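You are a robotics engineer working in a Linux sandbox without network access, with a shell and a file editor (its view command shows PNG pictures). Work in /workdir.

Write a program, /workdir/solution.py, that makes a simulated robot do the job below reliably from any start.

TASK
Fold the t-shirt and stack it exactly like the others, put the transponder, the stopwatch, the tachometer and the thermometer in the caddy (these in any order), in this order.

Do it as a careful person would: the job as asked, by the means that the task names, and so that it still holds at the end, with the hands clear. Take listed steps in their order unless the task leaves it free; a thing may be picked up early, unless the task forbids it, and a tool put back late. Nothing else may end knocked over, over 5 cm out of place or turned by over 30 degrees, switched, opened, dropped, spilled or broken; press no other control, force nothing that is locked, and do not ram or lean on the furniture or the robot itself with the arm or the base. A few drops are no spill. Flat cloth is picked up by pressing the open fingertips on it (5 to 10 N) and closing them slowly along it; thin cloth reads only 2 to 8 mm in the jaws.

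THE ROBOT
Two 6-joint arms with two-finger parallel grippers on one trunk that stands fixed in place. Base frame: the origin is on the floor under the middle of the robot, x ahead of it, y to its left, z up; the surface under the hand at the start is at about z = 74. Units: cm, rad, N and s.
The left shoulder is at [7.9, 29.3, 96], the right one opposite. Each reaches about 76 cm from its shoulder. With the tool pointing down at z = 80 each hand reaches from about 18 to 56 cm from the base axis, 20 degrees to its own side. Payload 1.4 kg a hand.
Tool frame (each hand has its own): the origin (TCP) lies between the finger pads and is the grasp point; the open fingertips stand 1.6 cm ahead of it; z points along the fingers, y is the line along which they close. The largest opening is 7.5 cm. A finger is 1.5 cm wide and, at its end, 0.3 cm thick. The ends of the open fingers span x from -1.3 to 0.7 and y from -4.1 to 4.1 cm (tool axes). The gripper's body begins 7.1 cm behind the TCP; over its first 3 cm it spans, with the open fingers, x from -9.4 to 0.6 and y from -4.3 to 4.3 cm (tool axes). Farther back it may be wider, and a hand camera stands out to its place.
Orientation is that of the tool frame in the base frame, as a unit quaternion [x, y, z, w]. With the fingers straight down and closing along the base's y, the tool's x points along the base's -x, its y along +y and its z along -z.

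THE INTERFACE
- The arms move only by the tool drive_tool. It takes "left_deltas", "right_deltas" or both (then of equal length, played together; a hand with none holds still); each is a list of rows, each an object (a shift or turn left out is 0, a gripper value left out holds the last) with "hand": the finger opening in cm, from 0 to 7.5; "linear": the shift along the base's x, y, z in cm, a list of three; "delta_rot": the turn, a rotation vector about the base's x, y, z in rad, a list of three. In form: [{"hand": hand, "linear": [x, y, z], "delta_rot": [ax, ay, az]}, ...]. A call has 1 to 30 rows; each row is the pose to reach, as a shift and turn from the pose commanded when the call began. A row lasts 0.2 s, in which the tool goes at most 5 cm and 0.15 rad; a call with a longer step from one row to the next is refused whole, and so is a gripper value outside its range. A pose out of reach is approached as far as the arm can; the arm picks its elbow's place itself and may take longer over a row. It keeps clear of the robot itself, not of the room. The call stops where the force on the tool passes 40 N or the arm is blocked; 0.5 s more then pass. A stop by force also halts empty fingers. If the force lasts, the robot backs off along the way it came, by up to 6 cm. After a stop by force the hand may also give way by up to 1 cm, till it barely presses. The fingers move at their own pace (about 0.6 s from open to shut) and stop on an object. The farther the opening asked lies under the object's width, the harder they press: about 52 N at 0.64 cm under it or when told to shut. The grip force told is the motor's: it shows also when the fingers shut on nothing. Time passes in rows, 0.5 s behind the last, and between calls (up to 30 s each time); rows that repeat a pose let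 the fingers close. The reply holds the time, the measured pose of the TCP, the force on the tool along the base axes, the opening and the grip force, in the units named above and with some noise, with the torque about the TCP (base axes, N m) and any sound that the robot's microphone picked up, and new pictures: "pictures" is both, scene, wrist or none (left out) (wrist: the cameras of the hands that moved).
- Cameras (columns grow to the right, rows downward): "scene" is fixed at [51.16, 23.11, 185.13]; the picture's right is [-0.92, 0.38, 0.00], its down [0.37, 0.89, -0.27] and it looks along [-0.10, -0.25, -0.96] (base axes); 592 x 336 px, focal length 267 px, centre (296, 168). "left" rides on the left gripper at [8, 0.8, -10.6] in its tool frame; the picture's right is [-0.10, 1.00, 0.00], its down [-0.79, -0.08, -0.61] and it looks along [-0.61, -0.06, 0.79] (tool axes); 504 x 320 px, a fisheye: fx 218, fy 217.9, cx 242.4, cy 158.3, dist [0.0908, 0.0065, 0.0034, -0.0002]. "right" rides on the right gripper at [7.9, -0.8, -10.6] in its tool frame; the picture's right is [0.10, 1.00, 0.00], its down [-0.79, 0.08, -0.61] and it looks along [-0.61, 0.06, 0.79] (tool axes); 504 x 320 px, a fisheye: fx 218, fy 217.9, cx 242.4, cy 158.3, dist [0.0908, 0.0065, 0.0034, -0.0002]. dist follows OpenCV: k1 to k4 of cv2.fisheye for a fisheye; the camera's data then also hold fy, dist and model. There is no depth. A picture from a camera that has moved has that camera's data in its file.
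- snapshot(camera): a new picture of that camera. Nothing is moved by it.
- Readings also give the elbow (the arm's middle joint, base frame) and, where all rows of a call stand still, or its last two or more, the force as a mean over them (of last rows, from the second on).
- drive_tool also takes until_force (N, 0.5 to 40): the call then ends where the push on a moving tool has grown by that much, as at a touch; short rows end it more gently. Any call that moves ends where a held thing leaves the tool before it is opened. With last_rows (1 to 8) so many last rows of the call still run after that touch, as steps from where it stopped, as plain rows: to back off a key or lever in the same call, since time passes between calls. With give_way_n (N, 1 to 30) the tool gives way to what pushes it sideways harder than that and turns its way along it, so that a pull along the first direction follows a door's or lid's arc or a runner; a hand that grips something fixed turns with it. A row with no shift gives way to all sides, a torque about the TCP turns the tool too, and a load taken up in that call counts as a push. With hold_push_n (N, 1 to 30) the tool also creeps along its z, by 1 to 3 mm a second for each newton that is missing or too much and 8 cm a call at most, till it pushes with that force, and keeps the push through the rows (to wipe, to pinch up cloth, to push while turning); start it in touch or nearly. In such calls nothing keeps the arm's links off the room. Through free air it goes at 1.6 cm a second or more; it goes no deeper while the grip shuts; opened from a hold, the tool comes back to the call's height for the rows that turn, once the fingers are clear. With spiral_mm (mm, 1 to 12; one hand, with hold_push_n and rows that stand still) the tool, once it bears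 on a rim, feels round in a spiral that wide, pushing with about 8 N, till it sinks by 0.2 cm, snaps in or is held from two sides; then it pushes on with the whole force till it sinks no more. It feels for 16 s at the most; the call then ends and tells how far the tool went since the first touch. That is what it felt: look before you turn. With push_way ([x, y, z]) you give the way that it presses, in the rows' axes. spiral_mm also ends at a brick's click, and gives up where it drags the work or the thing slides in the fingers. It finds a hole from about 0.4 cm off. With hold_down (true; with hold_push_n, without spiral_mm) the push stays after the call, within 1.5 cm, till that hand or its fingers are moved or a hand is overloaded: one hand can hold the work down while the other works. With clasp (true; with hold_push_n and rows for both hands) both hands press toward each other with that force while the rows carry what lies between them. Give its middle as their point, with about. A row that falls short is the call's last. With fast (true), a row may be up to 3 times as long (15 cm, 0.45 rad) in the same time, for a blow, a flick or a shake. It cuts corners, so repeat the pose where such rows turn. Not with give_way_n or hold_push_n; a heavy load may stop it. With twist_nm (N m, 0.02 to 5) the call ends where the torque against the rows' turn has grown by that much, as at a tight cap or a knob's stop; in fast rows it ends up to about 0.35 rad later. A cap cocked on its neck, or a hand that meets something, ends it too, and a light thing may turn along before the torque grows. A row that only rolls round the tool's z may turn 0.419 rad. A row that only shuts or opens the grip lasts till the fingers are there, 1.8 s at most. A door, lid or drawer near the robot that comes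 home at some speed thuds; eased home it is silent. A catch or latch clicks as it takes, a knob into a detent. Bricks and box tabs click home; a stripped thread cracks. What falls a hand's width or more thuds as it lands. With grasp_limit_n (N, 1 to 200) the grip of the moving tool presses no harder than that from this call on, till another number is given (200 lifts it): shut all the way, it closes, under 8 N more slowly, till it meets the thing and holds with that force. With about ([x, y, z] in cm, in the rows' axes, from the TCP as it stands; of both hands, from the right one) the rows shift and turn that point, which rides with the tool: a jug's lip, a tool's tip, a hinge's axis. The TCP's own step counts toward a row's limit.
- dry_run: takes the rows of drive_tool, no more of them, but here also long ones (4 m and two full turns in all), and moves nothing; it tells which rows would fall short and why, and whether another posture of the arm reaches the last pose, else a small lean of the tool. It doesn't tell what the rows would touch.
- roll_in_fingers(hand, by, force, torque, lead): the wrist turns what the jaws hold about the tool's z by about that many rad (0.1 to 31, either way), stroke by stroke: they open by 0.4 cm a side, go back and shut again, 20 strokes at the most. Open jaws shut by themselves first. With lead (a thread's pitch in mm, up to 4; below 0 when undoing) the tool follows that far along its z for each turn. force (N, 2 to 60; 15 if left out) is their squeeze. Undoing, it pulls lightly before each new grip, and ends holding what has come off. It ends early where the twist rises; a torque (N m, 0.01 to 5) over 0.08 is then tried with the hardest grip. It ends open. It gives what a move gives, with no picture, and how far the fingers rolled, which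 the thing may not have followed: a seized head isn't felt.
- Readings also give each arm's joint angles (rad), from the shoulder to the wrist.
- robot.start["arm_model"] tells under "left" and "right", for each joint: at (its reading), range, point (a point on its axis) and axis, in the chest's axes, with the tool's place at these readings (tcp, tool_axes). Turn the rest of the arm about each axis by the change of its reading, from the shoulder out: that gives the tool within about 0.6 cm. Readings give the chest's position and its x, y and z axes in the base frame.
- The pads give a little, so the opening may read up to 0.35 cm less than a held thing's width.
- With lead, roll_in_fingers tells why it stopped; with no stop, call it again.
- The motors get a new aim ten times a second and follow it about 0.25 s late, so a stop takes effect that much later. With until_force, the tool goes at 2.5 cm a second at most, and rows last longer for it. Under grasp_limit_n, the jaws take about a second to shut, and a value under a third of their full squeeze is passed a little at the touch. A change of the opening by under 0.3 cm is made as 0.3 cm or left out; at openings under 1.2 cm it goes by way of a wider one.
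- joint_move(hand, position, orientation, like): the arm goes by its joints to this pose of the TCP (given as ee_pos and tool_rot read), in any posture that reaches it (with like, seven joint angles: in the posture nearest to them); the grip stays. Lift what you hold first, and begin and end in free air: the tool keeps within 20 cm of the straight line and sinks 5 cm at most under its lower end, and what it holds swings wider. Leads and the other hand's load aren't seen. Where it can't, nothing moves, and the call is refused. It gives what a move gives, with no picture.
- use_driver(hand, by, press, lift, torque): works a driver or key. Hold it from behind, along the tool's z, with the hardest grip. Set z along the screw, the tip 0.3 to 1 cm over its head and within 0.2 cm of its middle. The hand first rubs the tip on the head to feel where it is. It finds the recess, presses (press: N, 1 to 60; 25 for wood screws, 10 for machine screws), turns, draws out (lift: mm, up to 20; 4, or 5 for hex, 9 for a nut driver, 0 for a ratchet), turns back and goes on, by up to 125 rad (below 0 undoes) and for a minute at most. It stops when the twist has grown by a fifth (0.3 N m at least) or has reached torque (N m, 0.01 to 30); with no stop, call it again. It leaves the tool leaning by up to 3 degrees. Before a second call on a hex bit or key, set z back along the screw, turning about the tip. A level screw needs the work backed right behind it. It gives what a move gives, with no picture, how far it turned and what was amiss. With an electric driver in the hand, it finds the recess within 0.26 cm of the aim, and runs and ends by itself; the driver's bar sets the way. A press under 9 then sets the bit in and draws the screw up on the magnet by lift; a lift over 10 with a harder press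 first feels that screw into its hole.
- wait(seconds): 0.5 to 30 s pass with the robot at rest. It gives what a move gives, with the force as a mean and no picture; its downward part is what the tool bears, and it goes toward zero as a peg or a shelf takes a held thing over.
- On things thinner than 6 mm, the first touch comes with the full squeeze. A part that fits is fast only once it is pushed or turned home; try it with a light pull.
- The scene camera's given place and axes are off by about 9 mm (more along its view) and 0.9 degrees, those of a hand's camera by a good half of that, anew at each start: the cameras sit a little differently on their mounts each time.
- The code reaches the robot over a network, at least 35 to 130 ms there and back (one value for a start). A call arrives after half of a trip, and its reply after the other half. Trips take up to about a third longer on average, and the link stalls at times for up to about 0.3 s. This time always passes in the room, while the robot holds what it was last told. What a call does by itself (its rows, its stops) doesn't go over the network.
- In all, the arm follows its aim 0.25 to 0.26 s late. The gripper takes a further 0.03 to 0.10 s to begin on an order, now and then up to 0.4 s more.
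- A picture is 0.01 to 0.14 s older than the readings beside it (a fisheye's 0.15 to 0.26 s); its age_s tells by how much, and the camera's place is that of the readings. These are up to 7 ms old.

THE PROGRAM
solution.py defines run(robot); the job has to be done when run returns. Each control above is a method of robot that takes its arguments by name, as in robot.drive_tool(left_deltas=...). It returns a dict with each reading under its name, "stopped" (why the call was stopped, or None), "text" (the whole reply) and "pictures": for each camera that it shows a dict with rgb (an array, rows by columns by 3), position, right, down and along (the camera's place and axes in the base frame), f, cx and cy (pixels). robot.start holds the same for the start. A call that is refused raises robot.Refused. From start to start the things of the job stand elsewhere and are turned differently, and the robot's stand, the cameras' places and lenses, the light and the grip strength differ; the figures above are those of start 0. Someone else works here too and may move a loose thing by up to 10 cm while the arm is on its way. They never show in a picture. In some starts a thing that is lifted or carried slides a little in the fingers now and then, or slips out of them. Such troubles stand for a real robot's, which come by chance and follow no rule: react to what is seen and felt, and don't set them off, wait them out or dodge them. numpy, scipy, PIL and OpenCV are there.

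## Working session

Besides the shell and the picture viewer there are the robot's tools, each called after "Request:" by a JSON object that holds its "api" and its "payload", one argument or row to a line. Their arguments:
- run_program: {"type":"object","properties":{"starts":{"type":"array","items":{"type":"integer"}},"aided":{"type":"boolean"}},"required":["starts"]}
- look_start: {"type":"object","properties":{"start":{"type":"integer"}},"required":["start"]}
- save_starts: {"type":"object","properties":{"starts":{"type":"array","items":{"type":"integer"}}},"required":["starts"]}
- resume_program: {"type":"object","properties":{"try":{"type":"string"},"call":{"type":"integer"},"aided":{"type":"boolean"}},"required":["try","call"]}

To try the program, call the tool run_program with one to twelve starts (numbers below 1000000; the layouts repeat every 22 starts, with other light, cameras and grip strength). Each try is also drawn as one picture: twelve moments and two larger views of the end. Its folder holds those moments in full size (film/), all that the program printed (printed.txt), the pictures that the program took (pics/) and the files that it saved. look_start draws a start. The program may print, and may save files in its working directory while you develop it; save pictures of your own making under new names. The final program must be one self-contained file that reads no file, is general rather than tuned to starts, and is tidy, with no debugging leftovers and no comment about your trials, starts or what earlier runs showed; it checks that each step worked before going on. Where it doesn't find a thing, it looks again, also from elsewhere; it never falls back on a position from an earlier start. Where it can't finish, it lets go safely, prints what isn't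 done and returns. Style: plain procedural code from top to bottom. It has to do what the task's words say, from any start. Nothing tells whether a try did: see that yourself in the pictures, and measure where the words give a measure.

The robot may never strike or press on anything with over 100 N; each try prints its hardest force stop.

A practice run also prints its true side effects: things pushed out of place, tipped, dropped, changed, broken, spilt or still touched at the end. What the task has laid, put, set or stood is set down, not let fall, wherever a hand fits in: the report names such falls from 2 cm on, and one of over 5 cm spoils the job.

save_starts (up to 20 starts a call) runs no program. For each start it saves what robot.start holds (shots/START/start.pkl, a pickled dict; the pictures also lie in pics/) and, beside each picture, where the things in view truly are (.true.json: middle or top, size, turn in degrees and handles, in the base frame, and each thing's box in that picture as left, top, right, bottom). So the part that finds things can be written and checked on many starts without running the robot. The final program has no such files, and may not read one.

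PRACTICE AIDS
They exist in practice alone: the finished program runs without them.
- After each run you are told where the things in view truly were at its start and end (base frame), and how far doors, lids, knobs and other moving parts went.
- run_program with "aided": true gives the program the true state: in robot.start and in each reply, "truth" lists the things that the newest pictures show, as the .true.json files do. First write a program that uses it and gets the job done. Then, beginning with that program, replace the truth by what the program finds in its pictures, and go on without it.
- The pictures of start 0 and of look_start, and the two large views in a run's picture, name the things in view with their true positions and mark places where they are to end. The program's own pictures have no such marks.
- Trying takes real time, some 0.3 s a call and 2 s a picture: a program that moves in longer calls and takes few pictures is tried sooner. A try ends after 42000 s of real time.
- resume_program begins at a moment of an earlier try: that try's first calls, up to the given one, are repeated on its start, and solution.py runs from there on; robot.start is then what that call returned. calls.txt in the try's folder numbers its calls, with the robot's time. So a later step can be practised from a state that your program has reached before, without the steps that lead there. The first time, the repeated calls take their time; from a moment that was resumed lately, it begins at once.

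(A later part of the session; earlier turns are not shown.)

```bash
cd /workdir && cat src/g_pinch.py src/f_room.py src/z_run.py src/dbg.py
```

```text
# ---------------------------------------------------------------- pinching cloth

CLOTH_IN_JAWS = 0.08
NEAREST_X = 20.5
# Kinds of pinch: how far inside the edge one finger presses, the opening, how much lower the other is, and the force.
SHEET = {"bite": 2.8, "gap": 5.2, "dip": 0.3, "force": 6, "pace": 1.2}
HEAP = {"bite": 3.2, "gap": 5.8, "dip": 0.4, "force": 6, "pace": 1.2}
LAYERS = {"bite": 2.6, "gap": 5.4, "dip": 0.0, "force": 7, "pace": 0.75}


def things_on_table(rig):
    return [box for name, box in rig["boxes"].items() if name != "plate"]


def table_gaps(rig, points):
    """How far points of the table are from the things that stand on it."""
    return box_gaps(things_on_table(rig), np.insert(np.asarray(points)[:, :2], 2, TABLE - 9, axis=1))


def edge_spot(rig, mask, target, kind, inward=None):
    """The point a bite inside the cloth's free edge where that is nearest to target, and the way inward there."""
    outline = outline_of(mask)
    crowding = np.maximum(2.2 - table_gaps(rig, outline), 0) + np.maximum(NEAREST_X - 1.5 - outline[:, 0], 0)
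    point = outline[(np.linalg.norm(outline - target[:2], axis=1) + 9 * crowding).argmin()]
    way = unit(PLAN[mask & (np.linalg.norm(PLAN - point, axis=2) < 5)].mean(0) - point)
    return clear_spot(rig, point + kind["bite"] * way, angle_of(way) if inward is None else inward, kind)


def clear_spot(rig, point, inward, kind):
    """The spot with its way inward turned till the outer finger comes down clear of other things."""
    point, angles = at_height(point, TOUCH_LEVEL), inward + 0.2 * np.arange(-7, 8)
    outer = np.array([point - kind["gap"] * level(angle) for angle in angles])
    crowding = np.maximum(2.2 - table_gaps(rig, outer), 0) + np.maximum(NEAREST_X - 3 - outer[:, 0], 0)
    return point, angles[(np.abs(angles - inward) + 2 * crowding).argmin()]


def held(point, yaw, travel=0.0, lead=0.0):
    """A wish for fingertips at the point, with the hand leaning ahead of them along the direction of travel."""
    return np.asarray(point, float), tool_axes(yaw, lead, travel + np.pi)


def plan_pinch(rig, spots, kind, turns=None, square=1.0):
    """Axes for pinching each hand's spot that leave its wrist room for the turn to come, and their cost."""
    def wishes(side):
        (point, inward), spin = spots[side], turns[side] if turns else 0
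        for roll in wrapped(inward + np.array([0.5, -0.5]) * np.pi - bearing(side, point)):
            wish = held(point - 1.5 * (kind["dip"] > 0) * level(inward), roll + bearing(side, point), inward,
                        -kind["dip"] / kind["gap"])
            yield wish, (max(abs(roll) - 1.7, 0) ** 2 + 0.5 * max(abs(roll + spin) - 1.7, 0) ** 2 + 0.03 * roll ** 2
                         + failed_before(rig, (point, wish[1])))

    best = (None, np.inf)
    choices = sorted(itertools.product(*map(wishes, spots)), key=lambda choice: sum(c[1] for c in choice))
    for lean, choice in itertools.product((0, 0.8), choices):
        strain, wished = sum(c[1] for c in choice), {s: c[0] for s, c in zip(spots, choice)}
        if strain + 0.15 + lean < best[1]:
            seeds = {s: (point, leaned(s, point, axes, lean)[0]) for s, (point, axes) in wished.items()}
            poses, cost = arranged(rig, wished, seeds, even=7, square=square)
            best = min(best, ({s: poses[s][1] for s in spots}, strain + cost), key=lambda plan: plan[1])
    return best


def holding(rig):
    return [s for s in SIDES if s in rig["shut on cloth"] and opening(rig, s) > CLOTH_IN_JAWS]


def let_go(rig, ways, gap=3.5):
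    """Opens the fingers, strokes the edge that they held along each hand's way, and takes them up."""
    rig["shut on cloth"] -= set(ways)
    ends = {}
    for s, way in ways.items():
        tip = true_tip(rig, s)
        end = np.maximum(tip + way + 2 * UP, [min(tip[0], NEAREST_X), -np.inf, 0])
        ends[s] = end + max(3.5 - box_gaps(things_on_table(rig), [end])[0], 0) * UP
    path = [{s: (ends[s], rig["aim"][s][1]) for s in ways},
            {s: (np.maximum(ends[s] + 8 * UP, [NEAREST_X + 1, -np.inf, 0]), rig["aim"][s][1]) for s in ways}]
    drive(rig, stage(hands=dict.fromkeys(ways, gap)), *way_through(rig, path, (2.2, 4.5)))


def pinch(rig, spots, plan, kind):
    """Presses one fingertip on each spot and draws the other toward it from outside. True if all hands hold cloth."""
    def at(height, width, force=0.0):
        poses = {}
        for s in sides:
            (point, inward), closing = spots[s], plan[s][:, 1] * np.sign(plan[s][:, 1] @ level(spots[s][1]))
            point = (point + (deeper * level(inward) - closing * [1, 1, 0] * width / 2) * (kind["dip"] > 0)
                     + (height + abs(closing[2]) * width / 2) * UP)
            poses[s] = aimed(rig, s, tip_pose(point, plan[s]), force)
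        return poses, {s: width for s in sides}

    note("PINCH", {s: (spots[s][0][:2], round(spots[s][1], 2), plan[s][:, 2].round(2).tolist(), round(yaw_of(plan[s]), 2)) for s in spots})
    sides, gap, deeper = list(spots), kind["gap"], 0
    approach = free_way(rig, *at(11, gap))
    for deeper in (0, 1.3):
        force = kind["force"] + 1.5 * deeper
        if not (drive(rig, *approach, stage(*at(3, gap), step=2.1), stage(*at(0, gap), step=1.1),
                      stage(*at(0, gap, force), step=2))
                and all(true_tip(rig, s)[2] < spots[s][0][2] + 2.3 + kind["dip"] / 2 for s in sides)
                and drive(rig, *[stage(*at(0, width, force)) for width in np.linspace(gap, 0, int(gap / kind["pace"]) + 1)[1:]],
                          stage(hands={s: 0 for s in sides}))):
            break
        rig["shut on cloth"] |= set(sides)
        sides, approach = [s for s in spots if s not in holding(rig)], []
        if not sides:
            return True
    rig["failed grips"] += [(spots[s][0], plan[s]) for s in sides]
    let_go(rig, {s: -3 * level(spots[s][1]) for s in spots})
    return False


def put_down(rig):
    """After a slip or a stop: lowers into the free space whatever the hands still hold up, and lets go."""
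    sides = [s for s in holding(rig) if true_tip(rig, s)[2] > TABLE + 12]
    if len(sides) == 1:
        let_go(rig, {OTHER[sides[0]]: 0})
        drive(rig, stage({OTHER[sides[0]]: parked(rig, OTHER[sides[0]])}))
    if sides:
        across = {s: rig["middle"] + 10 * SIGN[s] * (len(sides) - 1) for s in sides}
        glide(rig, [{s: held([x, across[s], z], bearing(s, [x, across[s]])) for s in sides}
                    for x, z in ((52, max(true_tip(rig, sides[0])[2], TABLE + 30)), (32, TABLE + 5))], 4.8)
    let_go(rig, dict.fromkeys(sides or SIDES, 0))



# ---------------------------------------------------------------- surveying the table

PILE_HALF, PILE_TOP, PILE_SKEW = np.array([11.4, 10.3]), TABLE + 4.1, 0.035
CADDY_HALF, CADDY_TOP = np.array([8.0, 8.0]), TABLE + 3.5
BASKET_TOP = TABLE + 8.5
ROBOT_PLATE = (4.0, 0.0, 0.0, 13.5, 43.0, 89.0)
CORNERS = np.array([[1, -1], [1, 1], [-1, 1], [-1, -1]])


class GivenUp(Exception):
    """A part of the job cannot be done."""


def at_height(point, z):
    return np.array([point[0], point[1], z], float)


def footprint(picture, name, top):
    """The cells on which something of this colour and height stands."""
    views = [plan_view(picture, z) for z in (TABLE + 0.6, top - 0.4)]
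    if name == "dark":
        masks = [(rgb.max(2) < 72) & (rgb.max(2) > 0) & (np.ptp(rgb, axis=2) < 30) for rgb in views]
    else:
        masks = [colour_mask(rgb, name) for rgb in views]
    return np.logical_and(*(ndimage.binary_fill_holes(morph(mask, cv2.MORPH_CLOSE, 2)) for mask in masks))


def fit_rectangle(mask, half, centre):
    """The frame of a rectangle near centre whose sides lie on the mask's edge, and the share of them that do."""
    model, edge = rim(CORNERS * half), rim(outline_of(mask))
    frame, weight = max((refined(model, edge, [*centre[:2], angle], (4, 3, 2, 1.5, 1, 1)) for angle in (0, 0.5, -0.5)),
                        key=lambda fit: fit[1].sum() - abs(fit[0][2]))
    return frame, weight.mean()


def find_pile(picture, near):
    for patch in patches(morph(footprint(picture, "cloth", PILE_TOP), cv2.MORPH_OPEN, 6), 250 / CELL ** 2):
        if value_at(patch, near):
            frame, share = fit_rectangle(patch, PILE_HALF, near)
            if share > 0.45:
                return (*frame[:2], frame[2] + PILE_SKEW, *PILE_HALF, PILE_TOP)
    return None


def find_caddy(picture):
    dark = footprint(picture, "dark", CADDY_TOP) & (PLAN[..., 0] > 18)
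    fits = [fit_rectangle(morph(patch, cv2.MORPH_DILATE, 8) & dark, CADDY_HALF, PLAN[patch].mean(0))
            for patch in patches(morph(dark, cv2.MORPH_OPEN, 18), 120 / CELL ** 2)]
    frame, share = max(fits, key=lambda fit: fit[1], default=(None, 0))
    return (*frame, *CADDY_HALF, CADDY_TOP) if share > 0.55 else None


def box_round(points, top):
    centre, size, degrees = cv2.minAreaRect(np.asarray(points, np.float32))
    return (*centre, np.radians(degrees), size[0] / 2, size[1] / 2, top)


def overview(rig):
    """Draws both hands in before the chest, where they hide neither the pile nor the caddy."""
    withdraw(rig, {s: pose_at(s, [21, 14 * SIGN[s], 103], -0.5 * SIGN[s]) for s in SIDES}, {s: 0 for s in SIDES})


def find_marks(pictures, fixes):
    """Outlines of the instruments and the pile's print, each from the first picture that shows it whole."""
    marks = {}
    for picture, name in itertools.product(pictures, MARK_HEIGHT):
        if name not in marks:
            outline = find_mark(corrected(picture, fixes[picture.get("side", "scene")]), name)
            if outline is not None:
                marks[name] = outline
    return marks


def survey(rig):
    """Calibrates the cameras against each other and finds the pile, the caddy and all that is in the way."""
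    overview(rig)
    pictures = [raw_picture(rig, "scene"), rig["robot"].start["pictures"]["scene"]]
    places = {name: mark_place(name, outline) for name, outline in find_marks(pictures, rig["fixes"]).items()}
    instruments = [place for name, place in places.items() if name != "print"]
    targets = {"left": np.mean(instruments, 0) if instruments else ARM_BASE["left"] + [45, 0, 0],
               "right": places.get("print", ARM_BASE["right"] + [20, 0, 0])}
    views = {"left": ((-16, -4, 26, 0), (-1, -4, 13, 0), (-6, -8, 14, 0.6), (-18, -2, 24, 0.25)),
             "right": ((1, 0, 29, 0), (1, 3, 16, 0), (4, 5, 20, -1.2), (13, 22, 25, 1.1))}
    for i in range(4):
        drive(rig, *free_way(rig, {s: pose_at(s, at_height(targets[s], TABLE) + views[s][i][:3], views[s][i][3])
                                   for s in SIDES}))
        pictures += [raw_picture(rig, s) for s in SIDES]
    places = {name: mark_place(name, outline) for name, outline in find_marks(pictures, rig["fixes"]).items()}
    if "print" not in places:
        raise GivenUp("the pile of folded shirts was not found")
    rig["fixes"] = calibrate(pictures, places)
    for name, outline in find_marks(pictures, rig["fixes"]).items():
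        if name != "print":
            rig["boxes"][name] = box_round(outline, TABLE + 2)
    for picture in (corrected(p, rig["fixes"][p.get("side", "scene")]) for p in pictures):
        if "pile" not in rig["boxes"] and (box := find_pile(picture, places["print"] + [5.3, 0, 0])):
            rig["boxes"]["pile"] = box
        if "caddy" not in rig["boxes"] and (box := find_caddy(picture)):
            rig["boxes"]["caddy"] = box
        if "basket" not in rig["boxes"]:
            for patch in patches(morph(footprint(picture, "basket", BASKET_TOP), cv2.MORPH_OPEN, 6), 2500)[:1]:
                rig["boxes"]["basket"] = box_round(PLAN[morph(patch, cv2.MORPH_DILATE, 7)], BASKET_TOP + 2)
    if not {"pile", "caddy"} <= set(rig["boxes"]):
        raise GivenUp("the pile or the caddy was not found")
    outermost = max(placed(np.array(box), CORNERS * box[3:5])[:, 1].max()
                    for name, box in rig["boxes"].items() if name not in ("plate", "bound"))
    rig["boxes"]["bound"] = (50, max(outermost, rig["boxes"]["caddy"][1] + 17) + 20, 0, 60, 20, 200)
    rig["middle"] = (rig["boxes"]["pile"][1] + PILE_HALF[1] + rig["boxes"]["caddy"][1] - CADDY_HALF[1]) / 2
    note_survey(rig)


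def parked(rig, side):
    beside = rig["boxes"]["caddy"][1] + 4 if side == "left" else rig["boxes"]["pile"][1] - 2
    return pose_at(side, [22, beside, 101], 0)


def shirt_mask(rig, picture, height=0.5):
    """The cells that the loose shirt covers, and those of them that show its white print."""
    rgb, pile = plan_view(picture, TABLE + height), np.array(rig["boxes"]["pile"])
    cloth = colour_mask(rgb, "cloth") & (PLAN[..., 1] > pile[1])
    for z in (TABLE, PILE_TOP):
        corners = [at_height(corner, z) for corner in placed(pile, CORNERS * (PILE_HALF + 1))]
        cloth &= ~covered(on_level(picture, project(picture, corners), TABLE + height))
    found = patches(morph(cloth, cv2.MORPH_OPEN, 2), 60 / CELL ** 2)
    if not found:
        return None, None
    light, closed = rgb.min(2), morph(found[0], cv2.MORPH_CLOSE, 20)
    bare = (~morph(closed, cv2.MORPH_DILATE, 6) & (light > 110)).astype(np.float32)
    brighter = light * cv2.blur(bare, (45, 45)) > 1.07 * cv2.blur(light * bare, (45, 45))
    shirt = found[0] | morph(closed & brighter, cv2.MORPH_OPEN, 1)
    sealed = morph(shirt, cv2.MORPH_CLOSE, 4)
    holes = ndimage.binary_fill_holes(sealed) & ~morph(found[0], cv2.MORPH_CLOSE, 4)
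    mask = ndimage.binary_fill_holes(found[0] | (sealed | holes) & morph(morph(holes, cv2.MORPH_OPEN, 2), cv2.MORPH_DILATE, 12))
    return mask, mask & ~cloth & (light > 100)


def look_at_shirt(rig, height=0.5):
    """Parks the hands and looks at the loose shirt from above, or else with the hands' cameras."""
    withdraw(rig, {s: parked(rig, s) for s in SIDES})
    for camera in ("scene",) + SIDES:
        mask, white = shirt_mask(rig, take_picture(rig, camera), height)
        if mask is not None:
            note("LOOK", brief())
            return mask, white
    raise GivenUp("the shirt was not found")


# ---------------------------------------------------------------- the job


def run(robot):
    robot = spy(robot)
    if MODE != "full": return experiment(robot)
    rig = {"robot": robot, "reply": robot.start, "boxes": {"plate": ROBOT_PLATE, "bound": (0, 300, 0, 1, 1, 0)},
           "shut on cloth": set(), "failed grips": [], "lays left": 80,
           "fixes": {"scene": np.zeros(6), "left": np.zeros(15), "right": np.zeros(15)}}
    rig["aim"] = {s: measured(rig, s) for s in SIDES}
    note_rig(rig)
    try:
        survey(rig)
    except GivenUp as reason:
        print("Nothing is done:", reason)
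        return
    for step in (make_room, fold_shirt, fill_caddy):
        try:
            step(rig)
        except GivenUp as reason:
            print("Not done:", reason)
    overview(rig)

import builtins, pickle, time, types, traceback, zlib
np.set_printoptions(precision=1, suppress=True, linewidth=170, legacy='1.25')
DBG = dict(t0=time.time(), n=0, truth=None)
def note(*a):
    if a[0] in ('RELAY', 'MATCH'): DBG['folded'] = a[0] == 'RELAY' and a[1] == 'fold'
    with open('log.txt', 'a') as f: builtins.print(*a, file=f)
def spy(robot):
    DBG['start'] = robot.start; variant(layout_id(robot) if robot.start.get('truth') and MODE=='full' else 0)
    def wrap(name):
        def call(**k):
            r = getattr(robot, name)(**k); DBG['calls'] = DBG.get('calls', 0) + 1
            if name == 'dry_run':
                if 'every row' not in r['text']: note('DRY', r['text'][:150])
                return r
            DBG['n'] += 1
            who = '/'.join(f.name for f in traceback.extract_stack()[:-1] if f.filename == spy.__code__.co_filename and f.name not in ('run', 'drive', 'main', 'fold_shirt', 'raw_picture', 'take_picture', '<dictcomp>', '<listcomp>'))
            extra = [l[:170] for l in r['text'].split('\n') if not l.startswith(('left_', 'right_', 'chest', 't:', 'stops so')) and 'joints allow' not in l]
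            line = f"#{DBG['n']} t={r.get('t')} real={time.time()-DBG['t0']:.0f} {who}"
            for s in SIDES:
                if s + '_deltas' in k:
                    line += f" {s[0].upper()}{np.array(r[s+'_ee_pos'])} F{np.array(r[s+'_ft_force']).round().astype(int)} g{r[s+'_finger_gap']}/{r[s+'_finger_force']:.0f}"
            note(line, ' !! ' + str(extra) if extra and name != 'snapshot' else '')
            for x in r.get('truth') or []:
                if 'own_corners' in x and x['name'].startswith('orange') and r['pictures']: DBG['truth'] = x
            save(dict(r, who=who, n=DBG['n'], args=k, call=DBG['calls'], **({'rig': {a: b for a, b in DBG['rig'].items() if a not in ('robot', 'reply')}} if name == 'snapshot' and 'middle' in DBG['rig'] else {}))); DBG['last'] = r
            if r.get('t'): DBG['t'] = r['t']
            if name == 'snapshot' and k['camera'] == 'scene' and time.time() - DBG['t0'] > REAL_LIMIT - 1200 * ('open_up' in who) and not DBG.get('folded') and 'stack' not in who and 'neatly' not in who and 'peek' not in who and 'caddy' not in who: raise GivenUp('time')
            return r
        return call
    def save(r):
        r = dict(r, pictures={c: dict(p, rgb=cv2.imencode('.png', p['rgb'], [cv2.IMWRITE_PNG_COMPRESSION, 1])[1]) for c, p in r['pictures'].items()})
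        with open('log.pkl', 'ab') as f: pickle.dump(r, f)
    save(dict(robot.start, who='start', n=0, args={}))
    return types.SimpleNamespace(start=robot.start, Refused=robot.Refused, **{n: wrap(n) for n in ('drive_tool', 'snapshot', 'wait', 'dry_run', 'joint_move')})

LAYOUTS={0: {'transponder': [40.1, 29.0], 'stopwatch': [51.9, 40.1], 'tachometer': [40.3, 39.9], 'thermometer': [63.9, 26.0]}, 1: {'transponder': [51.3, 25.2], 'stopwatch': [44.9, 30.3], 'tachometer': [53.6, 36.7], 'thermometer': [60.6, 24.1]}, 2: {'transponder': [43.2, 30.4], 'stopwatch': [44.0, 40.7], 'tachometer': [52.8, 39.0], 'thermometer': [61.3, 30.1]}, 3: {'transponder': [44.0, 33.5], 'stopwatch': [55.4, 50.1], 'tachometer': [51.2, 43.2], 'thermometer': [59.4, 32.2]}, 4: {'transponder': [64.3, 21.9], 'stopwatch': [55.1, 39.6], 'tachometer': [42.2, 31.2], 'thermometer': [48.8, 25.7]}, 5: {'transponder': [46.2, 33.2], 'stopwatch': [59.9, 41.8], 'tachometer': [47.4, 55.3], 'thermometer': [57.7, 32.3]}, 6: {'transponder': [43.4, 28.9], 'stopwatch': [53.9, 34.3], 'tachometer': [62.2, 32.8], 'thermometer': [51.7, 26.2]}, 7: {'transponder': [41.6, 33.4], 'stopwatch': [50.6, 48.0], 'tachometer': [49.7, 37.9], 'thermometer': [53.9, 29.7]}, 8: {'transponder': [53.3, 21.9], 'stopwatch': [47.3, 41.0], 'tachometer': [47.1, 32.0], 'thermometer': [62.6, 22.6]}, 9: {'transponder': [47.8, 36.0], 'stopwatch': [43.4, 45.5], 'tachometer': [43.8, 53.5], 'thermometer': [61.8, 34.0]}, 10: {'transponder': [43.1, 40.7], 'stopwatch': [44.0, 50.7], 'tachometer': [66.4, 47.5], 'thermometer': [52.1, 35.9]}, 11: {'transponder': [51.3, 21.9], 'stopwatch': [69.4, 28.3], 'tachometer': [43.7, 43.1], 'thermometer': [59.5, 22.5]}, 12: {'transponder': [45.9, 30.0], 'stopwatch': [44.7, 37.9], 'tachometer': [66.9, 32.7], 'thermometer':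 [53.4, 23.9]}, 13: {'transponder': [41.9, 23.9], 'stopwatch': [52.1, 37.2], 'tachometer': [65.7, 27.5], 'thermometer': [48.0, 23.3]}, 14: {'transponder': [56.2, 19.4], 'stopwatch': [47.8, 42.8], 'tachometer': [51.5, 33.6], 'thermometer': [61.8, 23.6]}, 15: {'transponder': [42.2, 29.0], 'stopwatch': [47.4, 44.8], 'tachometer': [57.9, 39.3], 'thermometer': [49.7, 28.8]}, 16: {'transponder': [44.6, 36.3], 'stopwatch': [62.5, 38.0], 'tachometer': [42.8, 50.6], 'thermometer': [52.1, 33.4]}, 17: {'transponder': [47.2, 23.6], 'stopwatch': [52.3, 41.1], 'tachometer': [55.1, 31.9], 'thermometer': [56.5, 19.5]}, 18: {'transponder': [45.7, 36.2], 'stopwatch': [46.4, 50.7], 'tachometer': [63.7, 41.1], 'thermometer': [62.3, 32.1]}, 19: {'transponder': [47.6, 34.7], 'stopwatch': [43.3, 43.0], 'tachometer': [55.9, 48.2], 'thermometer': [58.5, 35.2]}, 20: {'transponder': [44.9, 24.9], 'stopwatch': [68.3, 37.4], 'tachometer': [44.5, 34.4], 'thermometer': [53.0, 24.9]}, 21: {'transponder': [48.0, 25.8], 'stopwatch': [56.1, 42.5], 'tachometer': [50.1, 33.9], 'thermometer': [68.3, 23.1]}}
def layout_id(robot):
    T={x['name']:x for x in robot.start['truth']}
    return min(LAYOUTS,key=lambda i:np.mean([np.linalg.norm(np.subtract(T[n]['centre'][:2],p)) for n,p in LAYOUTS[i].items() if n in T]))
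def brief():
    t=DBG['truth']
    return t and ' '.join(f"{n}{np.array(p)}" for n,p in zip('ABCDN',t['own_corners']+[t['neck']]))+f" top {t['top_z']} open {t['lies_open']}"

def note_survey(rig):
    T={x['name']:x for x in (DBG['start'].get('truth') or [])[::-1]}
    for n,b in rig['boxes'].items():
        t=T.get({'pile':'folded club t-shirt'}.get(n,n))
        if n!='plate': note('BOX',n,np.array(b),t and ('err',np.array(b[:2])-t['centre'][:2],round((np.degrees(b[2])-t['yaw']+45)%90-45,1)))
def note_match(frame,agreement,mask,white,face_up):
    note('MATCH',frame.round(2).tolist(),'agree',round(float(agreement),2),'area',area_of(mask),'white',area_of(white),face_up)
def peek(rig):
    for c in ('scene','left','right'): rig['robot'].snapshot(camera=c)
    note('PEEK',brief()); return True
def final_look(rig,neat):
    note('END',neat,brief(),DBG['truth'] and DBG['truth']['corners'],[(x['centre'],x['yaw']) for x in DBG['last'].get('truth') or [] if x['name'].startswith('folded')])
def note_rig(rig): DBG['rig']=rig
def note_items(rig,names,*a):
    T={x['name']:x for x in DBG['last'].get('truth') or []}
    note('ITEMS',*a,*[f"{n[:3]}{np.array(rig['boxes'][n][:2])}"+(f"e{np.array(rig['boxes'][n][:2])-T[n]['centre'][:2]}a{(np.degrees(rig['boxes'][n][2])-T[n]['yaw']+90*(n=='transponder'))%180-90:.0f}t{T[n]['tilt']}" if n in T else '') for n in sorted(names)+['caddy']*(not a)])
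```

```bash
cd /workdir && cat src/k_items.py; cat sub.py res.py
```

```text
# ---------------------------------------------------------------- the instruments

HALF_SIZE = {"tachometer": (3.2, 1.7), "transponder": (1.7, 1.3), "thermometer": (3.3, 1.4), "stopwatch": (2.6, 2.4)}
SLOTS = {"transponder": (3.6, -4.1), "thermometer": (3.2, 2.0), "stopwatch": (-2.6, -3.9), "tachometer": (-3.2, 3.2)}
CARRY_HEIGHT = 4.6


def locate_instruments(rig, picture):
    """Updates the boxes of the instruments that the picture shows whole, and gives their names."""
    outlines = {name: find_mark(picture, name) for name in SLOTS}
    outlines = {name: outline for name, outline in outlines.items() if outline is not None}
    for name, outline in outlines.items():
        _, _, angle, length, width, top = box_round(outline, TABLE + 2)
        if name == "stopwatch":
            display = morph(covered(outline), cv2.MORPH_ERODE, 3) & ~colour_mask(plan_view(picture, TABLE + 1), name)
            for patch in patches(display, 20)[:1]:
                angle, width, length = box_round(PLAN[patch], top)[2:5]
        rig["boxes"][name] = (*hull_centre(outline), angle + np.pi / 2 * (width > length), *HALF_SIZE[name], top)
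    return set(outlines)


def look_at_instruments(rig):
    """Finds the instruments and the caddy from above, or else with the left hand's camera. Gives the names seen."""
    overview(rig)
    picture = take_picture(rig, "scene")
    rig["boxes"]["caddy"] = caddy = find_caddy(picture) or rig["boxes"]["caddy"]
    seen = locate_instruments(rig, picture)
    for x, y, z in ((caddy[0] - 4, -3, 22), (38, -6, 24), (50, -9, 20), (46, 3, 18), (40, -30, 26)):
        if len(seen) < len(SLOTS):
            drive(rig, *free_way(rig, {"left": pose_at("left", [x, caddy[1] + y, TABLE + z])}, {"left": 7.5}, 2))
            seen |= locate_instruments(rig, take_picture(rig, "left"))
    note_items(rig, seen)
    return seen


def boxes_beside(rig, name):
    """All that an instrument and the fingers on it have to keep clear of, with the caddy as its four walls."""
    caddy = np.array(rig["boxes"]["caddy"])
    walls = [(*placed(caddy, 7.8 * level(angle)[:2]), caddy[2] + angle, 0.2, 8, CADDY_TOP)
             for angle in np.pi / 2 * np.arange(4)]
    return [box for other, box in rig["boxes"].items() if other not in (name, "caddy")] + walls


def hand_corners(pose, gap):
    """The two fingertips and the corners of the gripper's body at this opening."""
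    half = [(-0.3, gap / 2 + 0.35, 1.6), (0, gap / 2 + 2.7, -6.4), (-8, gap / 2 + 2.7, -6.4), (-9.4, 4.3, -7.1),
            (-9.4, 4.3, -10.1)]
    return pose[0] + np.array([(x, sign * y, z) for x, y, z in half for sign in (1, -1)]) @ pose[1].T


def plan_grip(rig, name):
    """How to grip an instrument: the fingertips' point, the tool's axes, their tilt aside, and the opening; or None."""
    box, others, best = rig["boxes"][name], boxes_beside(rig, name), (np.inf, None)
    near_end = 0.55 * box[3] * level(box[2]) * np.sign(level(box[2]) @ (ARM_BASE["left"] - at_height(box, TABLE)))
    for tilt, spare, quarter, skew, lean in itertools.product((0, 0.17, -0.17, 0.3, -0.3), (2.6, 1.5), range(4),
                                                              0.18 * np.arange(-4, 5), 0.12 * np.arange(-2, 8)):
        width = 2 * box[4 - quarter % 2]
        gap = min(width / np.cos(skew) + abs(skew) + spare, 7.5)
        cost = ((1 if name == "stopwatch" else 4) * skew ** 2 + 2 * (lean - 0.05) ** 2 - 2 * min(lean, 0) + 18 * tilt ** 2
                + 0.1 * width + 2 * max(width - 4.8, 0) + 0.6 * (2.6 - spare) + 0.5 * (lean > 0.4))
        axes = tool_axes(box[2] + quarter * np.pi / 2 + skew, lean) @ turn([tilt, 0, 0])
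        point = (at_height(box, TOUCH_LEVEL + abs(tilt) * width / 2) + 1.5 * axes[2, 1] * axes[:, 1] * [1, 1, 0]
                 + near_end * (lean > 0.4 and box[3] > 3 and quarter % 2 == 0))
        pose = tip_pose(point, axes)
        q, margin = joints_for("left", pose[0] - rig["fixes"]["left"][12:], axes)
        if margin > 0.03 and cost < best[0]:
            corners = np.vstack([hand_corners(pose, gap), hand_corners(pose, width)[:2]])
            cost += (0.03 * q[5] ** 2 + 3 * max(EASY_ELBOW - q[2], 0) + 20 * max(0.12 - margin, 0) + failed_before(rig, pose)
                     + 3 * (np.maximum(1.2 - box_gaps(others, corners), 0) ** 2).sum()
                     + 9 * max(0.6 - box_gaps([rig["boxes"]["bound"]], corners).min(), 0)
                     + 2 * (np.maximum(0.8 - room_gaps(others, arm_balls("left", pose)), 0) ** 2).sum())
            best = min(best, (cost, (point, axes, tilt, gap)), key=lambda option: option[0])
    return best[1]


def left_at(rig, point, axes, height=0.0, force=0.0):
    return {"left": aimed(rig, "left", tip_pose(point + height * UP, axes), force)}


def touch_down(rig, point, axes, force=2.0):
    """Lowers the left fingertips lightly onto the point from just above it. False if they meet something else."""
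    point = point + np.clip(point - true_tip(rig, "left"), -1, 1) * [0.6, 0.6, 0]
    return (drive(rig, stage(left_at(rig, point, axes, 0.2), step=0.9), stage(left_at(rig, point, axes, 0, force), hold=1))
            and true_tip(rig, "left")[2] < point[2] + 1)


def open_and_rise(rig, gap):
    point, axes = true_tip(rig, "left"), rig["aim"]["left"][1]
    drive(rig, stage(hands={"left": min(gap, 7.5)}, hold=1), stage(shifted(rig, ["left"], 4.5 * UP), step=1.5),
          stage(left_at(rig, point + max(30 - point[0], 0) * level(0), axes, 14)), grasp_limit_n=200)


def take_instrument(rig, name):
    """The left hand looks closely at an instrument, grips it and lifts it. Gives axes that hold it level, or None."""
    seen = False
    for distance in (9, 13, 9):
        plan = plan_grip(rig, name)
        if plan is None:
            return None
        point, axes, _, gap = plan
        above = point - distance * axes[:, 2]
        above[1] -= max(2.5 - box_gaps([rig["boxes"]["bound"]], hand_corners(tip_pose(above, axes), 7.5)).min(), 0)
        drive(rig, *free_way(rig, left_at(rig, above, axes), {"left": 7.5}))
        seen = name in locate_instruments(rig, take_picture(rig, "left"))
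        if seen and np.linalg.norm(point[:2] - rig["boxes"][name][:2]) < 2.5:
            break
    point, axes, tilt, gap = plan_grip(rig, name) or plan
    note_items(rig, [name], "GRIP", seen, axes[:, 2].round(2).tolist(), round(wrapped(yaw_of(axes) - rig["boxes"][name][2]), 2), tilt)
    if not seen and not failed_before(rig, tip_pose(point, axes)):
        rig["failed grips"].append(tip_pose(point, axes))
        return None
    force = 3.5 if any(np.linalg.norm(place - point) < 4 for place, _ in rig["failed grips"]) else 2
    if (drive(rig, stage(hands={"left": gap}), stage(left_at(rig, point, axes, 4), step=2, hold=1))
            and touch_down(rig, point, axes, force) and drive(rig, stage(hands={"left": 0}, hold=1), grasp_limit_n=30)
            and 1.2 < opening(rig, "left") < gap - 0.7
            and drive(rig, stage(left_at(rig, at_height(point, TOUCH_LEVEL), axes, CARRY_HEIGHT), step=1.7))):
        rig["failed grips"] = [grip for grip in rig["failed grips"] if np.linalg.norm(grip[0] - point) > 7]
        return axes @ turn([-tilt, 0, 0])
    rig["failed grips"].append(tip_pose(point, axes))
    open_and_rise(rig, gap)
    return None


def set_down(rig, axes, point, yaw):
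    """Carries the instrument low to this point and lowers it there, or just beside it. False if there is no room."""
    start, caddy = at_height(true_tip(rig, "left"), TOUCH_LEVEL), rig["boxes"]["caddy"]
    aside = np.minimum(start, [np.inf, start[1] + box_gaps([rig["boxes"]["bound"]], [start])[0] - 11, np.inf])
    inward, height = unit(at_height(caddy, point[2]) - point), CARRY_HEIGHT + 0.7 * (box_gaps([caddy], [start, point]).min() < 0)
    stages = [stage(left_at(rig, place, axes, height), step=2) for place in (start, aside)]
    axes = turn((yaw - yaw_of(axes)) * UP) @ axes
    if box_gaps([caddy], [point])[0] < 0 < box_gaps([caddy], [start])[0]:
        gate = at_height(placed(np.array(caddy), [CADDY_HALF[0] + 4, 0]), CADDY_TOP + 3.3)
        stages.append(stage(left_at(rig, gate, axes), step=2.5))
    for place in point + np.outer([0, 1, -0.8], inward):
        if (drive(rig, *stages, stage(left_at(rig, place, axes, height), step=2.5, hold=1))
                and touch_down(rig, place, axes) or opening(rig, "left") < 1.2):
            note("SET", point, true_tip(rig, "left"))
            return True
        stages = []
    return False


def set_aside(rig, name, axes):
    spot = free_spot(rig, name)[0]
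    set_down(rig, axes, at_height(spot, TOUCH_LEVEL), spot[2])
    open_and_rise(rig, opening(rig, "left") + 2)


def room_round(rig, name, frames):
    """The gaps that an instrument in each of these frames, with the fingers beside it, leaves to all else."""
    (length, width), others = HALF_SIZE[name], boxes_beside(rig, name)
    points = np.vstack([rim(CORNERS * [length + 0.5, width])[0], CORNERS * [0.8, width + 1.2]])
    return np.array([box_gaps(others, np.insert(placed(frame, points), 2, TABLE - 9, axis=1)).min() for frame in frames])


def free_spot(rig, name):
    """The place for an instrument, within easy reach and out of the shirt's way, with most room round it; and that room."""
    frames = np.array([[x, y, bearing("left", (x, y))] for x in np.arange(rig["boxes"]["caddy"][0] + 12, 63)
                       for y in rig["middle"] + np.arange(31, 56)])
    gaps = np.minimum(room_round(rig, name, frames) - 0.5, box_gaps([rig["boxes"]["bound"]], frames) - 6.5)
    best = np.argmax(np.minimum(gaps, 2.5) - 0.02 * np.linalg.norm(frames[:, :2] - rig["boxes"][name][:2], axis=1)
                     - 0.15 * np.maximum(np.linalg.norm(frames[:, :2] - ARM_BASE["left"][:2], axis=1) - 50, 0))
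    return frames[best], gaps[best]


def free_slot(rig, name):
    """The place in the caddy, near the instrument's own, where it lies clear of the walls and the others."""
    caddy, places = np.array(rig["boxes"]["caddy"]), np.mgrid[-4.8:5:0.4, -4.8:3.7:0.4].reshape(2, -1).T
    gaps = room_round(rig, name, np.insert(placed(caddy, places), 2, caddy[2] + np.pi / 2, axis=1))
    return placed(caddy, places[np.argmax(np.minimum(gaps, 0.9) - 0.15 * np.linalg.norm(places - SLOTS[name], axis=1))])


def make_room(rig):
    """Moves aside the instruments that lie where the shirt will be spread."""
    for _ in range(5):
        seen = look_at_instruments(rig)
        edges = {name: placed(np.array(rig["boxes"][name]), CORNERS * HALF_SIZE[name])[:, 1].min() for name in seen}
        names = [name for name in seen if edges[name] < rig["middle"] + 28 and free_spot(rig, name)[1] > 0.5]
        if not names:
            return
        name = min(names, key=edges.get)
        axes = take_instrument(rig, name)
        if axes is not None:
            set_aside(rig, name, axes)


def overhang(rig, name):
    """How far an instrument reaches out over the caddy's floor; below 0 it lies inside."""
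    ends = placed(np.array(rig["boxes"][name]), CORNERS * [HALF_SIZE[name][0] + 0.7 * (name == "thermometer"), 0.5])
    return np.abs(seen_from(np.array(rig["boxes"]["caddy"]), ends)).max() - CADDY_HALF[0]


def fill_caddy(rig):
    """Puts the instruments in the caddy; one that is gripped at a slant is first set down nearer and gripped anew."""
    tries, drifts, last = dict.fromkeys(SLOTS, 0), [np.zeros(2)], {}
    while True:
        seen = look_at_instruments(rig)
        drifts += [rig["boxes"][name][:2] - place[:2] for name, place in last.items()
                   if name in seen and np.linalg.norm(rig["boxes"][name][:2] - place[:2]) < 2.5] * 2
        outside = [name for name in SLOTS if name not in seen or overhang(rig, name) > 0.15 * tries[name] - 0.15]
        names, last = [name for name in outside if name in seen and tries[name] < 7], {}
        if not names:
            break
        name = min(names, key=tries.get)
        tries[name] += 1
        axes, caddy = take_instrument(rig, name), np.array(rig["boxes"]["caddy"])
        if axes is None:
            continue
        slot = at_height(free_slot(rig, name) - np.mean(drifts, 0), TOUCH_LEVEL + 0.4)
        if -0.38 < axes[2, 0] < 0.05 and set_down(rig, axes, slot, caddy[2] + np.pi / 2):
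            last = {name: true_tip(rig, "left")}
            open_and_rise(rig, opening(rig, "left") + 1.4)
        else:
            set_aside(rig, name, axes)
    if outside:
        raise GivenUp("not in the caddy: " + ", ".join(outside))


def sub(f,a,b):
    f='/workdir/src/'+f; s=open(f).read(); assert s.count(a)==1,(f,s.count(a),a); open(f,'w').write(s.replace(a,b))
def fn(f,name,new):
    import re
    f='/workdir/src/'+f; s=open(f).read(); m=re.search(r'^def '+name+r'\(.*?(?=^\S|\Z)',s,re.S|re.M); assert m,name
    open(f,'w').write(s[:m.start()]+(new.strip('\n')+'\n\n\n' if new else '')+s[m.end():])
# res.py try n 'python settings': builds solution.py for a resume from the snapshot n of that try
import sys,os,base64,pickle
from rd import *
os.system('sh build.sh')
r=load('runs/'+sys.argv[1],False)[int(sys.argv[2])]
open('solution.py','a').write(f"\nRIG={base64.b64encode(pickle.dumps(r['rig'])).decode()!r}\n{sys.argv[3]}\n"); print('own call',r['call'],r['who'])
```

```bash
cd /workdir && ls *.py | tr '\n' ' '; echo; grep -l "ARM_BASE" q*.py; grep -h "STRIP" runs/024_start*/log.txt runs/023_start*/log.txt | cut -c1-220; cat q16.py
```

```text
cal1.py cal2.py cal3.py cal4.py cal5.py cal6.py ds.py ds2.py e1.py e2.py ev.py exp_dry.py fake.py fitballs.py fitballs2.py g2.py gapchk.py lay.py mont.py mt.py n1.py n10.py n11.py n12.py n13.py n14.py n15.py n16.py n17.py n2.py n3.py n4.py n5.py n6.py n7.py n8.py n9.py ortho.py pinchstat.py q1.py q10.py q11.py q12.py q13.py q14.py q15.py q16.py q17.py q18.py q19.py q2.py q3.py q4.py q5.py q6.py q7.py q8.py q9.py r1.py rd.py replay.py res.py rod.py sheet.py si.py solution.py st.py sub.py summ.py sv.py sv2.py t10.py t4.py t5.py t6.py t7.py t8.py t9.py tpl.py view1.py view2.py view3.py view4.py view5.py view6.py view7.py view8.py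 view9.py z1.py z10.py z11.py z12.py z13.py z2.py z3.py z4.py z5.py z6.py z7.py z8.py z9.py 
STRIP [10.3 10.4 10.5 10.3 10.3 10.2 10. ] [11.8  9.6  9.8 10.1 10.1 10.3 10.6] neck 0.07 [ 0.6 -0.4] v [-1.4 -0.9 47.1] umax 12.2 white 63.0625 axis -1.4 0.017
STRIP [11.  10.6  9.9  9.4  9.2  9.6 11.1] [ 9.6 10.3 10.8 10.7 10.5  9.8  9. ] neck 0.09 [-2.3  0.3] v [-0.4  0.1 47.1] umax 11.2 white 50.3125 axis 3.1 -0.019
STRIP [12.2 11.2 10.4  9.6  9.5 12.5 13.2] [ 9.5 10.9 11.4 12.1 11.9 11.2 10.5] neck 0.11 [-0.2 -0.3] v [-0.2  0.6 47.7] umax 13.3 white 26.25 axis 2.9 -0.059
STRIP [ 9.   9.3  9.6  9.8 10.3 10.8 11.6] [ 7.9  9.3 10.4 10.8 10.6 10.5 10.1] neck 0.19 [-2.5  1.4] v [-1.4  0.  47.9] umax 11.6 white 61.0625 axis -1.0 0.057
STRIP [ 9.5  9.8 10.5 10.3 10.   9.8  9. ] [10.4 10.  10.   9.5  9.2  8.8 11. ] neck 0.2 [1.1 0.1] v [ 0.6  1.4 47.3] umax 11.0 white 0.0 axis -0.7 -0.002
STRIP [ 8.9 10.2 10.2 10.2  9.7  9.5  8.8] [10.4 10.1  9.6  9.3  9.   8.7 10.4] neck 0.15 [ 0.2 -0.7] v [-0.3  1.  47.3] umax 10.5 white 0.0 axis -0.6 0.004
STRIP [ 9.7 10.1 10.2 10.2  9.7  9.6  9.3] [10.3 10.   9.9  9.8  9.6  9.8  9.7] neck 0.16 [-0.8 -0.3] v [-0.9  0.1 47.2] umax 10.6 white 64.0 axis -0.1 0.018
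STRIP [ 9.8 10.  10.1 10.3 10.4 10.4 10.5] [10.2 10.  10.1 10.1 10.1 10.1 10.8] neck 0.07 [-1. -0.] v [-1.1 -0.1 47.3] umax 10.9 white 62.1875 axis -1.6 0.048
STRIP [ 9.   9.4  9.3  9.5  9.7 10.1 11.3] [ 7.4  8.8 10.2 10.8 10.8 10.3  9.3] neck 0.24 [-1.6  0.3] v [ 3.1  3.8 47.9] umax 11.3 white 58.1875 axis -1.2 0.046
STRIP [ 9.4 11.  11.2 11.1 10.6 10.1 10.2] [11.8  9.7 10.  10.2 10.4 10.5 10.9] neck 0.17 [ 2.6 -0.7] v [ 0.9  1.5 46.8] umax 11.8 white 58.3125 axis -1.7 0.007
STRIP [7.8 9.2 9.7 9.8 9.8 9.7 9.5] [ 9.7  8.7  9.   9.2  9.1  9.2 10.5] neck 0.1 [ 1.2 -1.1] v [-0.3  0.2 47.1] umax 10.6 white 65.625 axis -1.9 0.03
STRIP [10.4 10.4 10.2 10.   9.9  9.6 10.8] [ 8.9 10.2 10.1 10.7 10.9 10.7  9.8] neck 0.29 [-1.4 -1.7] v [ 1.8  2.8 48.3] umax 11.3 white 39.875 axis -0.1 0.028
STRIP [10.6 10.   9.9  9.8  9.7  9.7  9.7] [10.  10.  10.2 10.1 10.1  9.8  9.2] neck 0.32 [ 0.7 -1.4] v [ 0.1  1.2 47.1] umax 10.6 white 62.9375 axis 0.3 -0.006
STRIP [ 6.7  8.5 10.  11.  10.7 10.3  9.5] [ 8.   8.7  9.   9.4  9.8 10.2 11.3] neck 0.22 [2.1 0.1] v [ 0.9  2.1 47. ] umax 11.4 white 0.0 axis -1.3 0.016
STRIP [10.  10.6 10.6 10.6 11.2 11.6 10.8] [10.8 11.4 11.8 11.7 11.6  7.6 10.8] neck 0.38 [ 3.2 -4.1] v [ 2.7  4.1 47.2] umax 11.8 white 0.0 axis -0.8 -0.034
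STRIP [10.3  9.4  8.8  8.9  8.8  8.8  9. ] [10.1 10.2  9.   9.   8.7  8.4  9.1] neck 0.13 [ 0.5 -1. ] v [ 1.   2.2 47.9] umax 10.8 white 60.4375 axis -3.6 0.081
STRIP [9.4 9.5 9.5 9.4 9.4 9.2 8.8] [10.8  8.7  9.1  9.2  9.   9.1  9.4] neck 0.18 [ 0.9 -0.4] v [-0.7 -0.3 47. ] umax 11.0 white 61.3125 axis -1.8 0.037
STRIP [ 8.8 10.  10.  10.   9.7  9.4  9.2] [10.5  9.5  9.3  9.   9.3  9.3  9.6] neck 0.11 [ 0.7 -2.1] v [ 3.6  4.  47.8] umax 10.5 white 64.75 axis -2.6 0.057
STRIP [ 8.2  9.8 10.6 11.  10.4 10.   9.5] [ 9.4  9.5  9.7  9.8  9.9 10.  10.7] neck 0.14 [ 0.8 -0.2] v [ 0.2  1.2 47.1] umax 11.0 white 0.0 axis -1.6 0.037
STRIP [9.3 9.8 9.8 9.9 9.7 9.5 9. ] [10.1  9.9  9.6  9.2  9.   8.9 10.4] neck 0.12 [0.7 0. ] v [ 0.   1.1 47.2] umax 10.5 white 0.0 axis -1.3 0.012
STRIP [ 9.8 10.3 10.5 10.4 10.1 10.1  9.4] [10.7 10.2  9.8  9.6  9.7 10.2 10.5] neck 0.22 [0.5 0.3] v [-0.1  0.6 47.4] umax 10.7 white 59.75 axis -1.8 0.053
STRIP [11.2 11.4 11.4 11.3 10.9 11.3 10.7] [11.3 11.4 11.5 11.3 11.  10.6 10.8] neck 0.4 [ 2.4 -1.1] v [ 0.8  1.2 47.5] umax 11.5 white 0.0 axis -1.5 -0.005
STRIP [8.4 8.7 9.  9.4 9.5 9.3 9.2] [8.5 8.8 8.9 9.1 9.4 9.3 9.5] neck 0.21 [-0.3  0.4] v [-0.2  0.4 47.1] umax 9.5 white 61.5 axis -1.1 0.033
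STRIP [10.6 10.7 10.7 10.7 10.5 10.4 10.3] [10.6 10.5 10.4 10.9 11.  10.6 10.2] neck 0.17 [0. 0.] v [ 0.2  0.7 47.1] umax 11.0 white 57.9375 axis -0.6 0.049
STRIP [10.3 10.2 10.5 10.6 10.6 10.9 11.1] [ 9.7 10.3 10.7 11.  11.  10.9 10.8] neck 0.13 [-2.4 -0.7] v [ 0.4  0.6 47.2] umax 11.2 white 54.75 axis 2.0 0.006
STRIP [ 9.7  9.9 10.1  9.9  9.8  9.6  9.3] [10.4  9.9  9.8  9.8  9.8  9.8  9.5] neck 0.2 [-0.5 -0.6] v [-0.7  0.2 47.2] umax 10.5 white 59.8125 axis -1.2 0.049
STRIP [10.5 10.2 10.3 10.7 10.7 10.9 11.2] [ 9.   9.9 11.  11.9 11.9 10.9 10.2] neck 0.17 [-1.8 -1.8] v [-2.5 -0.5 47.5] umax 12.0 white 58.25 axis 1.1 0.002
STRIP [10.5 10.6 10.6 10.7 10.3 10.   9.6] [11.3 10.4 10.2 10.1 10.1 10.3 10.4] neck 0.12 [0.1 0.7] v [-0.4  0.2 47.1] umax 11.5 white 61.1875 axis -1.0 0.036
STRIP [ 9.  10.  10.4 10.1  9.5  9.3  8.5] [11.3  9.4  8.6  8.5  8.4  9.5 10.6] neck 0.14 [1.2 0.3] v [-0.6 -0.  47.2] umax 11.6 white 0.0 axis -0.2 -0.011
STRIP [9.4 9.5 9.5 9.5 9.4 9.3 9.1] [9.8 9.4 9.5 9.4 9.2 9.1 9.3] neck 0.23 [-0.9 -0.3] v [-0.9  0.1 47.2] umax 9.8 white 62.8125 axis -1.1 0.038
STRIP [ 8.2  9.8 10.   9.9  9.8  9.9  9.8] [ 9.1  9.1  9.5  9.7  9.8 10.  10. ] neck 0.17 [ 0.8 -0.4] v [ 0.2  1.  47.4] umax 10.1 white 59.75 axis -0.9 0.027
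STRIP [ 9.8 10.1 10.1 10.1 10.   9.7  9.3] [10.1  9.8 10.1 10.1  9.9  9.6  9.2] neck 0.19 [ 0.4 -0.6] v [ 0.2  0.5 47. ] umax 10.1 white 60.5625 axis 0.2 -0.007
STRIP [10.  10.5 10.5  9.9  9.5  9.2  8.5] [11.1 10.5  9.7  9.1  8.5  8.3 10.6] neck 0.19 [1.2 0.1] v [-0.3  0.3 47.5] umax 11.2 white 0.0 axis -0.8 -0.004
STRIP [10.3 11.2 11.  10.7 10.2 10.   9.1] [11.5 10.9 10.5 10.1  9.4  9.4 11.1] neck 0.17 [0.9 0.6] v [-0.9 -0.4 47.2] umax 11.7 white 59.125 axis -1.4 0.019
STRIP [9.5 9.5 9.6 9.7 9.5 9.4 9.1] [10.3  9.   9.3  9.5  9.4  9.4  9.6] neck 0.14 [-0.6  0.3] v [-2.  -0.5 47.3] umax 10.3 white 63.75 axis -1.6 0.058
STRIP [10.4 10.4 10.4 10.1 10.   9.5  9.1] [10.6 10.4 10.3 10.2  9.9  9.7  9.5] neck 0.22 [0.6 0.1] v [-0.2  0.8 47. ] umax 10.6 white 57.3125 axis -1.0 0.044
STRIP [ 9.8 10.4 10.9 10.9 10.5 10.   9.6] [10.7 10.1 10.1 10.4 10.5  9.9 10.3] neck 0.28 [0.7 0.3] v [ 0.7  1.5 47. ] umax 10.9 white 52.5625 axis -0.5 -0.001
STRIP [9.5 9.6 9.5 9.5 9.5 9.3 9.2] [10.7  8.6  9.1  9.4  9.4  9.5  9.4] neck 0.11 [ 0.  -0.1] v [-0.9  0.1 47.4] umax 10.9 white 61.3125 axis -0.6 0.019
STRIP [10.  10.4 10.8 10.9 10.9 10.4  9.8] [10.4 10.5 10.6 10.  10.1 10.6 10.8] neck 0.12 [-0.1  0.6] v [-0.5 -0.1 47.2] umax 10.9 white 58.9375 axis -1.0 0.023
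STRIP [11.9 10.2 10.1  9.8  9.8  9.6 10. ] [10.4 10.8 10.7 10.1 10.   9.7  9.7] neck 0.23 [-1.2 -1.8] v [ 1.6  2.1 48. ] umax 11.9 white 60.375 axis 1.6 0.0
STRIP [ 9.7 10.5 10.8 10.8 10.6 10.5  9.9] [11.2 10.4  9.8  9.9 10.2 10.6 10.8] neck 0.11 [-0.4 -0.2] v [-0.5 -0.1 47.2] umax 11.2 white 58.1875 axis -1.5 0.031
STRIP [10.5 11.  10.9 10.8 10.7 10.4  9.5] [11.5 10.5 10.5 10.5 10.6 10.2 10.3] neck 0.15 [-0.1 -0. ] v [-0.1  0.6 47. ] umax 11.5 white 58.875 axis 0.2 0.009
STRIP [11.5 11.4 11.2 11.  10.7 10.6 10.7] [10.7 11.5 11.4 11.3 11.  10.2 10.6] neck 0.05 [-1.2 -1.4] v [ 0.5  1.4 47.5] umax 11.6 white 57.5625 axis 1.0 0.001
STRIP [ 9.   9.8 10.4 10.5 10.3 10.1  9.9] [ 9.5  9.5  9.9 10.1 10.2 10.4 10.3] neck 0.24 [-1.2  0.8] v [-1.2 -0.5 47.3] umax 10.5 white 66.5 axis -0.5 0.007
STRIP [10.8 10.9 10.8 10.8 10.7 10.9 12. ] [10.5 12.4 11.6 11.3 10.7 10.9 11. ] neck 0.18 [-0.6  0.6] v [ 1.2  2.6 47.1] umax 12.4 white 38.3125 axis 1.8 -0.014
STRIP [10.5 10.5 10.2 10.   9.9  9.6  9.1] [11.8  9.9  9.9  9.9  9.9  9.8  9.7] neck 0.13 [-0.2  0.2] v [-1.5 -0.5 47.3] umax 11.9 white 63.4375 axis -1.9 0.059
STRIP [ 8.1  8.8  8.3  8.8  9.6 10.5 11.2] [ 7.4  8.6  9.5  9.9 10.2  9.9  9.6] neck 0.3 [-2.3  1.2] v [-1.9 -0.6 47.3] umax 11.2 white 65.3125 axis 0.5 0.04
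STRIP [ 8.6  8.4  8.5  9.2  9.1  9.9 10.7] [ 7.1  7.3  8.5 10.2 10.9 10.2  9.5] neck 0.17 [-3.  -1.7] v [ 1.4  3.3 47.6] umax 11.1 white 0.0 axis 0.3 0.057
STRIP [ 9.1 10.  10.   9.3  9.3  9.3  8.9] [11.4  9.8  8.5  8.6  9.   9.5  9.8] neck 0.2 [-0.3 -0.6] v [-0.4  0.8 47.3] umax 11.4 white 0.0 axis -2.6 0.05
STRIP [ 9.   9.6  9.8  9.8  9.4  9.5 11.5] [ 8.3  9.2  9.6  9.9 10.1 10.3  9.9] neck 0.32 [-5.2  0.6] v [ 0.8  2.2 48.6] umax 11.5 white 0.0 axis -1.5 0.095
STRIP [12.4 10.6 10.7 10.3  9.5  9.5 10.1] [10.7 11.3 11.2 10.5 10.   9.7  9.3] neck 0.27 [-0.9 -1. ] v [ 1.3  2.4 47.4] umax 12.4 white 54.6875 axis 0.8 -0.017
STRIP [10.8 10.8 10.8 10.7 10.5 10.4 10.5] [ 9.6 10.9 11.4 11.3 11.  10.4 10. ] neck 0.2 [-1.7 -0.6] v [-1.2  0.1 47.6] umax 11.4 white 59.625 axis 0.3 0.03
STRIP [ 9.5  9.9 10.  10.2 10.1 10.   9.6] [11.2  9.2  9.2  9.3  9.2 10.1 10.4] neck 0.11 [ 0.1 -0.4] v [-0.6  0.2 47. ] umax 11.2 white 62.0625 axis -2.4 0.063
STRIP [11.8 11.4 10.7 10.3 10.  10.2 10.8] [10.4 10.9 11.5 11.6 11.  10.2  9.5] neck 0.11 [-1.  -0.7] v [ 0.4  1.  47.5] umax 11.8 white 61.5 axis 1.7 -0.009
# strips and how they ended on the pile
from view6 import *
import glob
ims=[]
for run in sys.argv[1:]:
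  for d in sorted(glob.glob(f'runs/{run}_start*'),key=lambda d:int(d.split('start')[1])):
    st=int(d.split('start')[1]); txt=open(d+'/log.txt').read()
    if 'JUTS' not in txt: continue
    rig,S=states(run,st); P=np.array(rig['boxes']['pile']); last=None
    for n,s in S.items():
        if 'look_at_shirt' in s['who']: last=n
        if 'neatly' in s['who']:
            rest=txt[txt.index(f'#{n} '):]; j=re.search(r'JUTS (.*)',rest).group(1); e=re.search(r'^END (\w+)',rest,re.M).group(1)
            if last:
                im,to=canvas(rig,S[last]['pic'],5,75.2,None,26,62,30); t=S[last]['truth']
                im=cv2.resize(np.ascontiguousarray(np.rot90(im,-1)),(180,300))
                cv2.putText(im,f"{run}:{st}#{last}",(3,15),0,0.5,(0,0,0)); ims.append(im)
            im,to=canvas(rig,s['pic'],300/36,80.5,P[1],P[0]-18,P[0]+18,18); im=im[:300,:300].copy(); cv2.polylines(im,[np.array([to(q) for q in placed(P+[0,0,.035,0,0,0],CORNERS*[12.2,10.75])])],True,(0,255,0))
            cv2.putText(im,f"#{n} {j} {e}",(3,15),0,0.5,(0,255,255)); ims[-1]=np.hstack([ims[-1],im]) if last else None
sheet(ims,4)
```

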